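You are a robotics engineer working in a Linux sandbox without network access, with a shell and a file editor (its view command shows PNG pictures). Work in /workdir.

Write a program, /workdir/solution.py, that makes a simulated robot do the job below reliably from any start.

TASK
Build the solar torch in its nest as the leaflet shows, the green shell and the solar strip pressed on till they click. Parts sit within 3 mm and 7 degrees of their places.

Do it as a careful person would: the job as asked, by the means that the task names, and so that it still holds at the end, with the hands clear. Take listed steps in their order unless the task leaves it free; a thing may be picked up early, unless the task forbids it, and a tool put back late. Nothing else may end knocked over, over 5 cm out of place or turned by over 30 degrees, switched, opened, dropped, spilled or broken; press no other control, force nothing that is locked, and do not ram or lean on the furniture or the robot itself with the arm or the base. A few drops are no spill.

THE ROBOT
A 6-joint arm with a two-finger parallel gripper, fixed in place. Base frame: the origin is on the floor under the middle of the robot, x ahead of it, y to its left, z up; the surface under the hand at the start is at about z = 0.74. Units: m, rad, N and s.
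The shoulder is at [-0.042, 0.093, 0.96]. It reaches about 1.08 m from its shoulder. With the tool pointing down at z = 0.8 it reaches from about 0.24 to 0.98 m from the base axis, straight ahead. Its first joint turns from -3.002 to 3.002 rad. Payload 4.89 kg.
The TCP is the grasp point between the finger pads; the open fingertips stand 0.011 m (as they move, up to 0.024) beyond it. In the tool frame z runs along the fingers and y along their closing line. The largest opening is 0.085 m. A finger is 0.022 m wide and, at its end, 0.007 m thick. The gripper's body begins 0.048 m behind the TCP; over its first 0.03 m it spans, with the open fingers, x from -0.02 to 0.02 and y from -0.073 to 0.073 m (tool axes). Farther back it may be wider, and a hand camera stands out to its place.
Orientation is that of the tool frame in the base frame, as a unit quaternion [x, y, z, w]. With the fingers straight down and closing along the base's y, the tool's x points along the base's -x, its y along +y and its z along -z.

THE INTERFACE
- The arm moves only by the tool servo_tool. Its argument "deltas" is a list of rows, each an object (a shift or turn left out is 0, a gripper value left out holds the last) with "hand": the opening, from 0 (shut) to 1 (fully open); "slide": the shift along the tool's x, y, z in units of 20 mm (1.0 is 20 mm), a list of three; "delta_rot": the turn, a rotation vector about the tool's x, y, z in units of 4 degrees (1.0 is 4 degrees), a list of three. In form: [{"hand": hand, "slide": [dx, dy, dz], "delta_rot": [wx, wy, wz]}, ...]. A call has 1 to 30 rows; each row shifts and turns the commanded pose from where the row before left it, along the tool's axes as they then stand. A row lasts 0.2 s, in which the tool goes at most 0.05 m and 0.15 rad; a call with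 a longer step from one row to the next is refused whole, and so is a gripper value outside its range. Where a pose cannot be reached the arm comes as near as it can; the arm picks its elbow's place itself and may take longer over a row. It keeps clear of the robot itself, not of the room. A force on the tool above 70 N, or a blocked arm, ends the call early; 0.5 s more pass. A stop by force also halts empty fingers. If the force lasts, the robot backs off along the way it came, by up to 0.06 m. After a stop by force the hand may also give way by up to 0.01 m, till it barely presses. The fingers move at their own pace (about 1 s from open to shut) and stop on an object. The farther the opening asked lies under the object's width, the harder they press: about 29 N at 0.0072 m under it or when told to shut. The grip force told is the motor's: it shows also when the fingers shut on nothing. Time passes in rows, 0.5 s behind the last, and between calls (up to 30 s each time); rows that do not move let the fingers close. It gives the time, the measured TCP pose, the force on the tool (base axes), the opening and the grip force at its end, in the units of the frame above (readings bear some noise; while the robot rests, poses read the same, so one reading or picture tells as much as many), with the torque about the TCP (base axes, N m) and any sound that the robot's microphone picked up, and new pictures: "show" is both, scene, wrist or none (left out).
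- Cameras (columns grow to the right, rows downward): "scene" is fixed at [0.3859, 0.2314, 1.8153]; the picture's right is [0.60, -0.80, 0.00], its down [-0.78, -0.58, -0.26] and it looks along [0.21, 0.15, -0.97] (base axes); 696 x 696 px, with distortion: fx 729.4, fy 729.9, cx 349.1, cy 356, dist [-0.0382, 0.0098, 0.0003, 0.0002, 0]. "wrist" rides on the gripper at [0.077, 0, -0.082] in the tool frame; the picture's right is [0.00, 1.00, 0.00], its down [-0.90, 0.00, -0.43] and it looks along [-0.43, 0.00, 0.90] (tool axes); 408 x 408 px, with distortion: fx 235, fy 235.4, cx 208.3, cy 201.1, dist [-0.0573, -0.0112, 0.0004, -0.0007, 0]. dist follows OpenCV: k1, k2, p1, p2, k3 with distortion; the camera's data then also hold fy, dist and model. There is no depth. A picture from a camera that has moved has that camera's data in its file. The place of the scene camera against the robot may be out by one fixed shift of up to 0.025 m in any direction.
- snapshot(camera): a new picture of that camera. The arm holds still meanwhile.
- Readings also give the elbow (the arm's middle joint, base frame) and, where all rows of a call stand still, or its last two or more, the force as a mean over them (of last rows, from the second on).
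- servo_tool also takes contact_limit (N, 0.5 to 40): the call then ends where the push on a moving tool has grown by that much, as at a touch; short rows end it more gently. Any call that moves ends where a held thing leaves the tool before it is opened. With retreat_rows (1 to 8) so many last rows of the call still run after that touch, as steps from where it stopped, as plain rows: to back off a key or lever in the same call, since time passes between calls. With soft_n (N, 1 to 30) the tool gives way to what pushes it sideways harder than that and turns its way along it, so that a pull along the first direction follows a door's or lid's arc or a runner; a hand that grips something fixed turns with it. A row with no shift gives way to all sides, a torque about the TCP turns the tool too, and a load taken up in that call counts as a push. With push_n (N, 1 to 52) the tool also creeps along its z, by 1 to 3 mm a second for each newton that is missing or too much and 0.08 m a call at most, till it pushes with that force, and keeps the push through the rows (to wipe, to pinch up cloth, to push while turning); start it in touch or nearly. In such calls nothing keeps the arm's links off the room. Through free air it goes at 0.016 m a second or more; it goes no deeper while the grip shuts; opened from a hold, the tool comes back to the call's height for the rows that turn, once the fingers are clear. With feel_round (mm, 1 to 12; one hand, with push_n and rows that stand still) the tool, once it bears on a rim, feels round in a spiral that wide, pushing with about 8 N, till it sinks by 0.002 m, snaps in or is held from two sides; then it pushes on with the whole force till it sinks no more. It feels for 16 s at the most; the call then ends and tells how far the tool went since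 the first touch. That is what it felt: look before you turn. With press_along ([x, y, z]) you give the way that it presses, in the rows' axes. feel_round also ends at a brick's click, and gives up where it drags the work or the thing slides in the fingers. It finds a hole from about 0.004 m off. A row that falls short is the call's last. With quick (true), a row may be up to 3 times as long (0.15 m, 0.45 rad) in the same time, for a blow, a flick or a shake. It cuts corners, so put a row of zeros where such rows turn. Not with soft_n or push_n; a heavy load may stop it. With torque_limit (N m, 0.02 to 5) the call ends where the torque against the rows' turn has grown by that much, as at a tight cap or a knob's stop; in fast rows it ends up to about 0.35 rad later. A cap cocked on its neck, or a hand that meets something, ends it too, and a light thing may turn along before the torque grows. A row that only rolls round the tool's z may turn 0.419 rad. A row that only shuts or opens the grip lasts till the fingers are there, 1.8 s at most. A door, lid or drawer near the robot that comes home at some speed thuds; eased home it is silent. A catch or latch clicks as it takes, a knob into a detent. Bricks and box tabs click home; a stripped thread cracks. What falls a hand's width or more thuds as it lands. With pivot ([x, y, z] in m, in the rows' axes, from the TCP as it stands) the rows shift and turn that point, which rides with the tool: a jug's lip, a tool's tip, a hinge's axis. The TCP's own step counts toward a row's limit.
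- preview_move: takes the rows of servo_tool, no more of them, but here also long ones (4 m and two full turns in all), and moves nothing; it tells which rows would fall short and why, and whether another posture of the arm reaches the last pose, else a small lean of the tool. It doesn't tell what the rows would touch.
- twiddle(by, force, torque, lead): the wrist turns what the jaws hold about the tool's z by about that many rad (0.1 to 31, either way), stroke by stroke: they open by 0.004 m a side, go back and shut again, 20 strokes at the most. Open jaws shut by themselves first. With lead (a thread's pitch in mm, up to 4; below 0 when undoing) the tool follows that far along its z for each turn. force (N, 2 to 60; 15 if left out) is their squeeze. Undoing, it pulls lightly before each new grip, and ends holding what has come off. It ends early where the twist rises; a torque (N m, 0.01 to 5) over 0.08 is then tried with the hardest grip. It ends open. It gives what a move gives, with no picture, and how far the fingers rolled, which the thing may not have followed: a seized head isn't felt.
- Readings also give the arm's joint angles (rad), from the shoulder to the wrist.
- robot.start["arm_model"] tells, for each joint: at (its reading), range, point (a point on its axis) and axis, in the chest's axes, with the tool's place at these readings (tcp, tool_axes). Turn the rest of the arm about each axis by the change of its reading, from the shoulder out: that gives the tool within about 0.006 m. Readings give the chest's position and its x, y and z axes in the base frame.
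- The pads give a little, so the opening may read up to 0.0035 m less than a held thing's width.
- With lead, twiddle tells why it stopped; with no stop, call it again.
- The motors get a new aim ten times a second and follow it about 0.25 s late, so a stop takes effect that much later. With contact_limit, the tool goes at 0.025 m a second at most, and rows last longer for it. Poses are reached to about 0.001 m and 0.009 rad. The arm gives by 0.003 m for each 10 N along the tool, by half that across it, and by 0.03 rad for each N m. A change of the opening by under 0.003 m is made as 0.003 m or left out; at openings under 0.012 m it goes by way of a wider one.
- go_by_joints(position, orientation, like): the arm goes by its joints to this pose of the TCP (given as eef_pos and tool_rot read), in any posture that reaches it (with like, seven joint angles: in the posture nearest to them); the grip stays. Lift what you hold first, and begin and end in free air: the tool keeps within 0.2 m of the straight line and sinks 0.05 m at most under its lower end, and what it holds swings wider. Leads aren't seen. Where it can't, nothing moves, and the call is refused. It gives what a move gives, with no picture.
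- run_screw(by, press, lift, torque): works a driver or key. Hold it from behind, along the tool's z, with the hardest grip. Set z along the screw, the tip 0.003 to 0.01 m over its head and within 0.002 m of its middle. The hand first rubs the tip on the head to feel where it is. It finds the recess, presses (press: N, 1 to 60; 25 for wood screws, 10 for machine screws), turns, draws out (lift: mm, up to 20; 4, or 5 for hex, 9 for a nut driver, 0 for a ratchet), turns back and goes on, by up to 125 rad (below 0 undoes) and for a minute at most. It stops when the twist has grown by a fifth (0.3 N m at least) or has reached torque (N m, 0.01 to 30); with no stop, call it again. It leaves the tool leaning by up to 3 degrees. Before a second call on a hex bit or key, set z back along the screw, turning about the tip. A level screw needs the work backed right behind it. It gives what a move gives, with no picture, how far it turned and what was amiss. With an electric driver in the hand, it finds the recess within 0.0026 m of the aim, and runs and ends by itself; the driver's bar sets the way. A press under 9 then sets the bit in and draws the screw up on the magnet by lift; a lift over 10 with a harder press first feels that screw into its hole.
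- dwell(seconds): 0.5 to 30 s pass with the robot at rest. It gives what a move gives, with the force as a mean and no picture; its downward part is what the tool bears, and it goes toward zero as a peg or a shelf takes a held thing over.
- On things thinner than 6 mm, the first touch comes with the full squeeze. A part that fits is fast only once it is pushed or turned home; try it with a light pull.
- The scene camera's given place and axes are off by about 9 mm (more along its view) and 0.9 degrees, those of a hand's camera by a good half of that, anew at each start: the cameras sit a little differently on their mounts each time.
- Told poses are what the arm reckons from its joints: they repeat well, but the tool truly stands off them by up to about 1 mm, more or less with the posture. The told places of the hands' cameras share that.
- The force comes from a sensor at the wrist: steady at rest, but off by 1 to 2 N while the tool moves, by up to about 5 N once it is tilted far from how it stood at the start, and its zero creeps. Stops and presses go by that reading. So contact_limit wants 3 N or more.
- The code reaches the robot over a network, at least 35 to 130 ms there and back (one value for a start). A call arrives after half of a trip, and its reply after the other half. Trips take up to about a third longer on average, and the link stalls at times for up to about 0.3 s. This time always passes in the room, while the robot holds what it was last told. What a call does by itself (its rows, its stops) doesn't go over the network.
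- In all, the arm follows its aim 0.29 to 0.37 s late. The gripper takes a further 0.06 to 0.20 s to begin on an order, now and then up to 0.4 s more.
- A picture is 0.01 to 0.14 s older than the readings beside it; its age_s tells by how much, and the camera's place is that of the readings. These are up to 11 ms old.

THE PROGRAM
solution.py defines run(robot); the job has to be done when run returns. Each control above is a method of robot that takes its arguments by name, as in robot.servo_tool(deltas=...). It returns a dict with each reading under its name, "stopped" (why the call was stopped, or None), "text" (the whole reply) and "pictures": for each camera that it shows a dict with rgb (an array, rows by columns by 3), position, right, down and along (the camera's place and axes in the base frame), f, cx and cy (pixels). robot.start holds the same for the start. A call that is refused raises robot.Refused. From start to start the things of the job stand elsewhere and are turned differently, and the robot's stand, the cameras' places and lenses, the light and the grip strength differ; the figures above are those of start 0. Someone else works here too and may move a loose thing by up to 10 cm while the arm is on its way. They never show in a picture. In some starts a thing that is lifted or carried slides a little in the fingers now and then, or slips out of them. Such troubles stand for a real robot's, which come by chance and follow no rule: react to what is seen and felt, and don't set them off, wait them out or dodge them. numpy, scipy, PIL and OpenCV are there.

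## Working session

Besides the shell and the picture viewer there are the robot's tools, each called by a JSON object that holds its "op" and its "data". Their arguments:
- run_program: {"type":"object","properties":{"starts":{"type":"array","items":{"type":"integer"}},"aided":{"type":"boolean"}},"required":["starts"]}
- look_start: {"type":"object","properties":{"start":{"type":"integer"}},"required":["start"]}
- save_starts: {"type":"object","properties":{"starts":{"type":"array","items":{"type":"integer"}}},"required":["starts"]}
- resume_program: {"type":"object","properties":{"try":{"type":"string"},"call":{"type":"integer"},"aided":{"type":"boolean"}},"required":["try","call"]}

Start 0 reads:
time: 0.0
eef_pos: [0.2652, 0.4223, 1.0567]
tool_rot: [-0.001, 1.0, 0.0, 0.001]
ft_force: [0.0, 0.0, 0.0]
moment: [0.0, 0.0, 0.0]
finger_gap: 0.0853
finger_force: 0.2
joint angles: [0.829, -0.077, 0.0, 1.868, 1.791, 1.573, 0.827]
elbow: [0.0331, -0.019, 1.3841]
chest position: [0.0001, -0.0001, 0.9599]
chest axes: [[1.0, 0.0002, 0.0], [-0.0002, 1.0, 0.0], [0.0, 0.0, 1.0]]
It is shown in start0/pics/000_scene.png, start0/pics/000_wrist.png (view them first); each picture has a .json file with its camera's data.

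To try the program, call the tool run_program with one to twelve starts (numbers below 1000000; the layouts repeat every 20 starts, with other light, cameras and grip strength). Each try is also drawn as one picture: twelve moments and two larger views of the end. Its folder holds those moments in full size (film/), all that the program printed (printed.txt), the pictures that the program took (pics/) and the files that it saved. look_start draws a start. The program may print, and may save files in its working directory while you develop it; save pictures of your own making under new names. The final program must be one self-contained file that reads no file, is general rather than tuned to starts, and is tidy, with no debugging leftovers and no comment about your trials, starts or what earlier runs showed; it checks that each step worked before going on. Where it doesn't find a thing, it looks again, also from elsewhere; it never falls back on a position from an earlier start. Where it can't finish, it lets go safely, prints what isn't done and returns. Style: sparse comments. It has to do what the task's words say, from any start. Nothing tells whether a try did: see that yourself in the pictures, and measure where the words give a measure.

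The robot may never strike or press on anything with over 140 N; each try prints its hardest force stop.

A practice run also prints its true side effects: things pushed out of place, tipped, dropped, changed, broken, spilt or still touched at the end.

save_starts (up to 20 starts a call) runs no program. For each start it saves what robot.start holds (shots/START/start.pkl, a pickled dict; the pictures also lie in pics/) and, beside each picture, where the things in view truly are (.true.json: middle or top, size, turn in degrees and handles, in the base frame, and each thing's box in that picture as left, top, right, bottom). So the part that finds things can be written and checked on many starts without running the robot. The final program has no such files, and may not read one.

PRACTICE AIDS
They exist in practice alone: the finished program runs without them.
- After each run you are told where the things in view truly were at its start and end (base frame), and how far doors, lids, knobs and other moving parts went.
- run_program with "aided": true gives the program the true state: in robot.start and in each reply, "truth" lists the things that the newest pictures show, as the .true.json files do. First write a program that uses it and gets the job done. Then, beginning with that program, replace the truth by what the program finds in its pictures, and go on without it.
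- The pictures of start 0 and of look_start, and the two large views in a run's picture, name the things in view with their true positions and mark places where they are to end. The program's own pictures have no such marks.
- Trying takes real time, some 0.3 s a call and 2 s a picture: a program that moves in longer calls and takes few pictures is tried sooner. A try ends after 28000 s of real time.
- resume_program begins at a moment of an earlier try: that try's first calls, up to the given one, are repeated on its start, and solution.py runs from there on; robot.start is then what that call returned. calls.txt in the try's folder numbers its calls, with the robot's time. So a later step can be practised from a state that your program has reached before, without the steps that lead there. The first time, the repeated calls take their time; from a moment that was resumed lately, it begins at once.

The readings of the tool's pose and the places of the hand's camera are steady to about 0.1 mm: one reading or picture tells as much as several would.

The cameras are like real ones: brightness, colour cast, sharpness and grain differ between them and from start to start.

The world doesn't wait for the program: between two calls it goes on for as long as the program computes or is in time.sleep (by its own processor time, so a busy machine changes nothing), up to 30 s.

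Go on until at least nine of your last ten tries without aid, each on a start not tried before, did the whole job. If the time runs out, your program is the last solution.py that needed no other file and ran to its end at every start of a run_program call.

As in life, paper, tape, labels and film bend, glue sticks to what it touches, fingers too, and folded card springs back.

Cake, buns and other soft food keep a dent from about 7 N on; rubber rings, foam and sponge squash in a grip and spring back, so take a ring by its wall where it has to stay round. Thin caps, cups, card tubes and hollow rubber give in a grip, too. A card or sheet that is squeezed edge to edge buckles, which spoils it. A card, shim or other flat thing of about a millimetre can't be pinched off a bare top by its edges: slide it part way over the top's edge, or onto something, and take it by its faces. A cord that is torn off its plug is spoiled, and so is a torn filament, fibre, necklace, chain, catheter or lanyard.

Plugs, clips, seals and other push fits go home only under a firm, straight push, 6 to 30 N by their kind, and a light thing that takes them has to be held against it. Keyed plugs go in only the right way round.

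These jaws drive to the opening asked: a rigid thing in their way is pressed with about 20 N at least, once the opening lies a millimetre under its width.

```bash
cd /workdir; ls -laR . | head -50; cat start0/pics/*.json
```

```text
.:
total 16
drwxr-xr-x  4 agent agent 4096 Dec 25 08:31 .
drwxr-xr-x 22 root  root  4096 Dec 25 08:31 ..
drwxr-xr-x  2 agent agent 4096 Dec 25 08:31 pics
drwxr-xr-x  3 agent agent 4096 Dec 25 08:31 start0

./pics:
total 8
drwxr-xr-x 2 agent agent 4096 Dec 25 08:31 .
drwxr-xr-x 4 agent agent 4096 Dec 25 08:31 ..

./start0:
total 12
drwxr-xr-x 3 agent agent 4096 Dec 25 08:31 .
drwxr-xr-x 4 agent agent 4096 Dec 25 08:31 ..
drwxr-xr-x 2 agent agent 4096 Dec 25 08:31 pics

./start0/pics:
total 796
drwxr-xr-x 2 agent agent   4096 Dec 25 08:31 .
drwxr-xr-x 3 agent agent   4096 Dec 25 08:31 ..
-rw-r--r-- 1 agent agent    275 Jan  1  1970 000_scene.json
-rw-r--r-- 1 agent agent 588432 Jan  1  1970 000_scene.png
-rw-r--r-- 1 agent agent    272 Jan  1  1970 000_wrist.json
-rw-r--r-- 1 agent agent 208635 Jan  1  1970 000_wrist.png
{"position": [0.3859, 0.2314, 1.8153], "right": [0.5973, -0.802, 0.0], "down": [-0.7752, -0.5773, -0.2563], "along": [0.2056, 0.1531, -0.9666], "f": 729.4, "cx": 349.1, "cy": 356.0, "fy": 729.9, "dist": [-0.0382, 0.0098, 0.0003, 0.0002, 0], "model": "radial", "age_s": 0.058}{"position": [0.1884, 0.4232, 1.1374], "right": [-0.0018, 1.0, 0.0], "down": [0.9018, 0.0016, 0.4321], "along": [0.4321, 0.0008, -0.9019], "f": 235.0, "cx": 208.3, "cy": 201.1, "fy": 235.4, "dist": [-0.0573, -0.0112, 0.0004, -0.0007, 0], "model": "radial", "age_s": 0.043}
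```

View /workdir/start0/pics/000_scene.png

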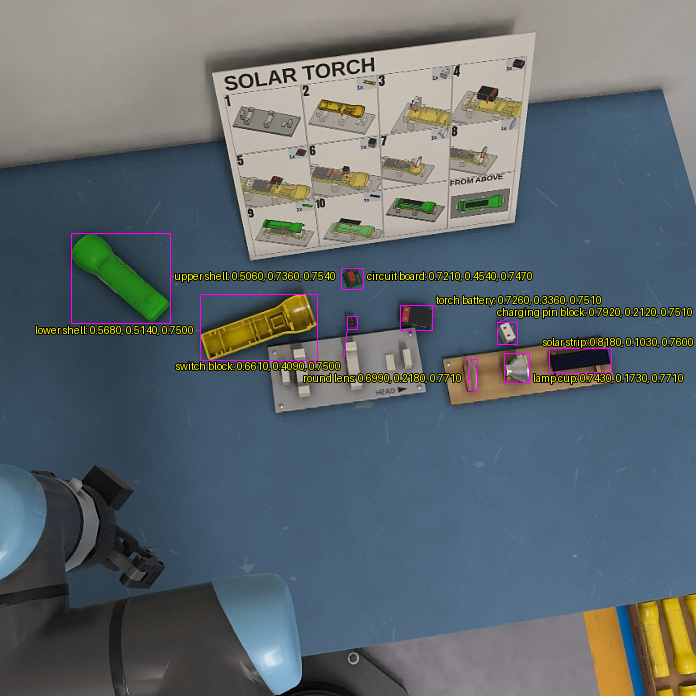

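View /workdir/start0/pics/000_wrist.png

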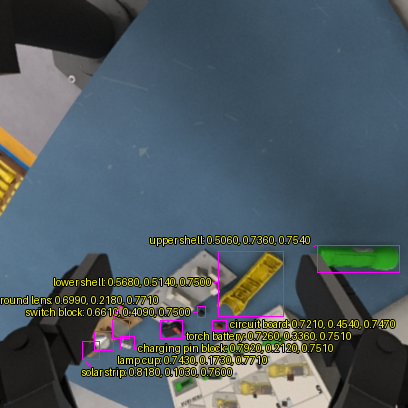

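{"op": "save_starts", "data": {"starts": [0,1,2,3,4,5,6,7,8,9,10,11,12,13,14,15,16,17,18,19]}}

```text
shots/0: start.pkl, pics/000_scene.true.json, pics/000_wrist.true.json
shots/1: start.pkl, pics/000_scene.true.json, pics/000_wrist.true.json
shots/2: start.pkl, pics/000_scene.true.json, pics/000_wrist.true.json
shots/3: start.pkl, pics/000_scene.true.json, pics/000_wrist.true.json
shots/4: start.pkl, pics/000_scene.true.json, pics/000_wrist.true.json
shots/5: start.pkl, pics/000_scene.true.json, pics/000_wrist.true.json
shots/6: start.pkl, pics/000_scene.true.json, pics/000_wrist.true.json
shots/7: start.pkl, pics/000_scene.true.json, pics/000_wrist.true.json
shots/8: start.pkl, pics/000_scene.true.json, pics/000_wrist.true.json
shots/9: start.pkl, pics/000_scene.true.json, pics/000_wrist.true.json
shots/10: start.pkl, pics/000_scene.true.json, pics/000_wrist.true.json
shots/11: start.pkl, pics/000_scene.true.json, pics/000_wrist.true.json
shots/12: start.pkl, pics/000_scene.true.json, pics/000_wrist.true.json
shots/13: start.pkl, pics/000_scene.true.json, pics/000_wrist.true.json
shots/14: start.pkl, pics/000_scene.true.json, pics/000_wrist.true.json
shots/15: start.pkl, pics/000_scene.true.json, pics/000_wrist.true.json
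shots/16: start.pkl, pics/000_scene.true.json, pics/000_wrist.true.json
shots/17: start.pkl, pics/000_scene.true.json, pics/000_wrist.true.json
shots/18: start.pkl, pics/000_scene.true.json, pics/000_wrist.true.json
shots/19: start.pkl, pics/000_scene.true.json, pics/000_wrist.true.json
```

```bash
cd /workdir; ls -R shots | head -30; cat shots/0/pics/*scene*.true.json; nproc; free -g; python3 -c "import cv2,scipy,numpy;print(cv2.__version__,scipy.__version__,numpy.__version__)"; pip list 2>/dev/null
```

```text
shots:
0
1
10
11
12
13
14
15
16
17
18
19
2
3
4
5
6
7
8
9

shots/0:
pics
start.pkl

shots/0/pics:
000_scene.json
000_scene.png
000_scene.true.json
{"time_s": 0.0, "things": [{"name": "lower shell", "centre": [0.568, 0.514, 0.75], "size": [0.168, 0.056, 0.031], "yaw": -34.0, "tilt": 5, "foot_top_z": [0.727, 0.773], "box": [200, 294, 317, 360]}, {"name": "charging pin block", "centre": [0.792, 0.212, 0.751], "size": [0.022, 0.026, 0.021], "yaw": 149.0, "tilt": 0, "foot_top_z": [0.74, 0.761], "box": [497, 322, 517, 344]}, {"name": "torch battery", "centre": [0.726, 0.336, 0.751], "size": [0.045, 0.026, 0.022], "yaw": 118.0, "tilt": 0, "foot_top_z": [0.74, 0.762], "box": [400, 305, 432, 330]}, {"name": "circuit board", "centre": [0.721, 0.454, 0.747], "size": [0.027, 0.026, 0.014], "yaw": 61.0, "tilt": 0, "foot_top_z": [0.74, 0.754], "box": [341, 268, 363, 289]}, {"name": "switch block", "centre": [0.661, 0.409, 0.75], "size": [0.014, 0.012, 0.02], "yaw": -132.0, "tilt": 0, "foot_top_z": [0.74, 0.759], "box": [347, 316, 357, 329]}, {"name": "lamp cup", "centre": [0.743, 0.173, 0.771], "size": [0.045, 0.045, 0.028], "yaw": -135.0, "tilt": 90, "foot_top_z": [0.748, 0.793], "box": [504, 353, 529, 383]}, {"name": "round lens", "centre": [0.699, 0.218, 0.771], "size": [0.045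, 0.045, 0.002], "yaw": -45.0, "tilt": 90, "foot_top_z": [0.748, 0.793], "box": [468, 359, 477, 390]}, {"name": "upper shell", "centre": [0.506, 0.736, 0.754], "size": [0.168, 0.056, 0.028], "yaw": 87.0, "tilt": 0, "foot_top_z": [0.74, 0.768], "box": [71, 233, 170, 323]}, {"name": "solar strip", "centre": [0.818, 0.103, 0.76], "size": [0.088, 0.025, 0.003], "yaw": -45.0, "tilt": 0, "foot_top_z": [0.758, 0.761], "box": [549, 348, 611, 372]}]}2
               total        used        free      shared  buff/cache   available
Mem:               3           0           3           0           0           3
Swap:              0           0           0
4.12.0 1.16.1 2.3.5
```

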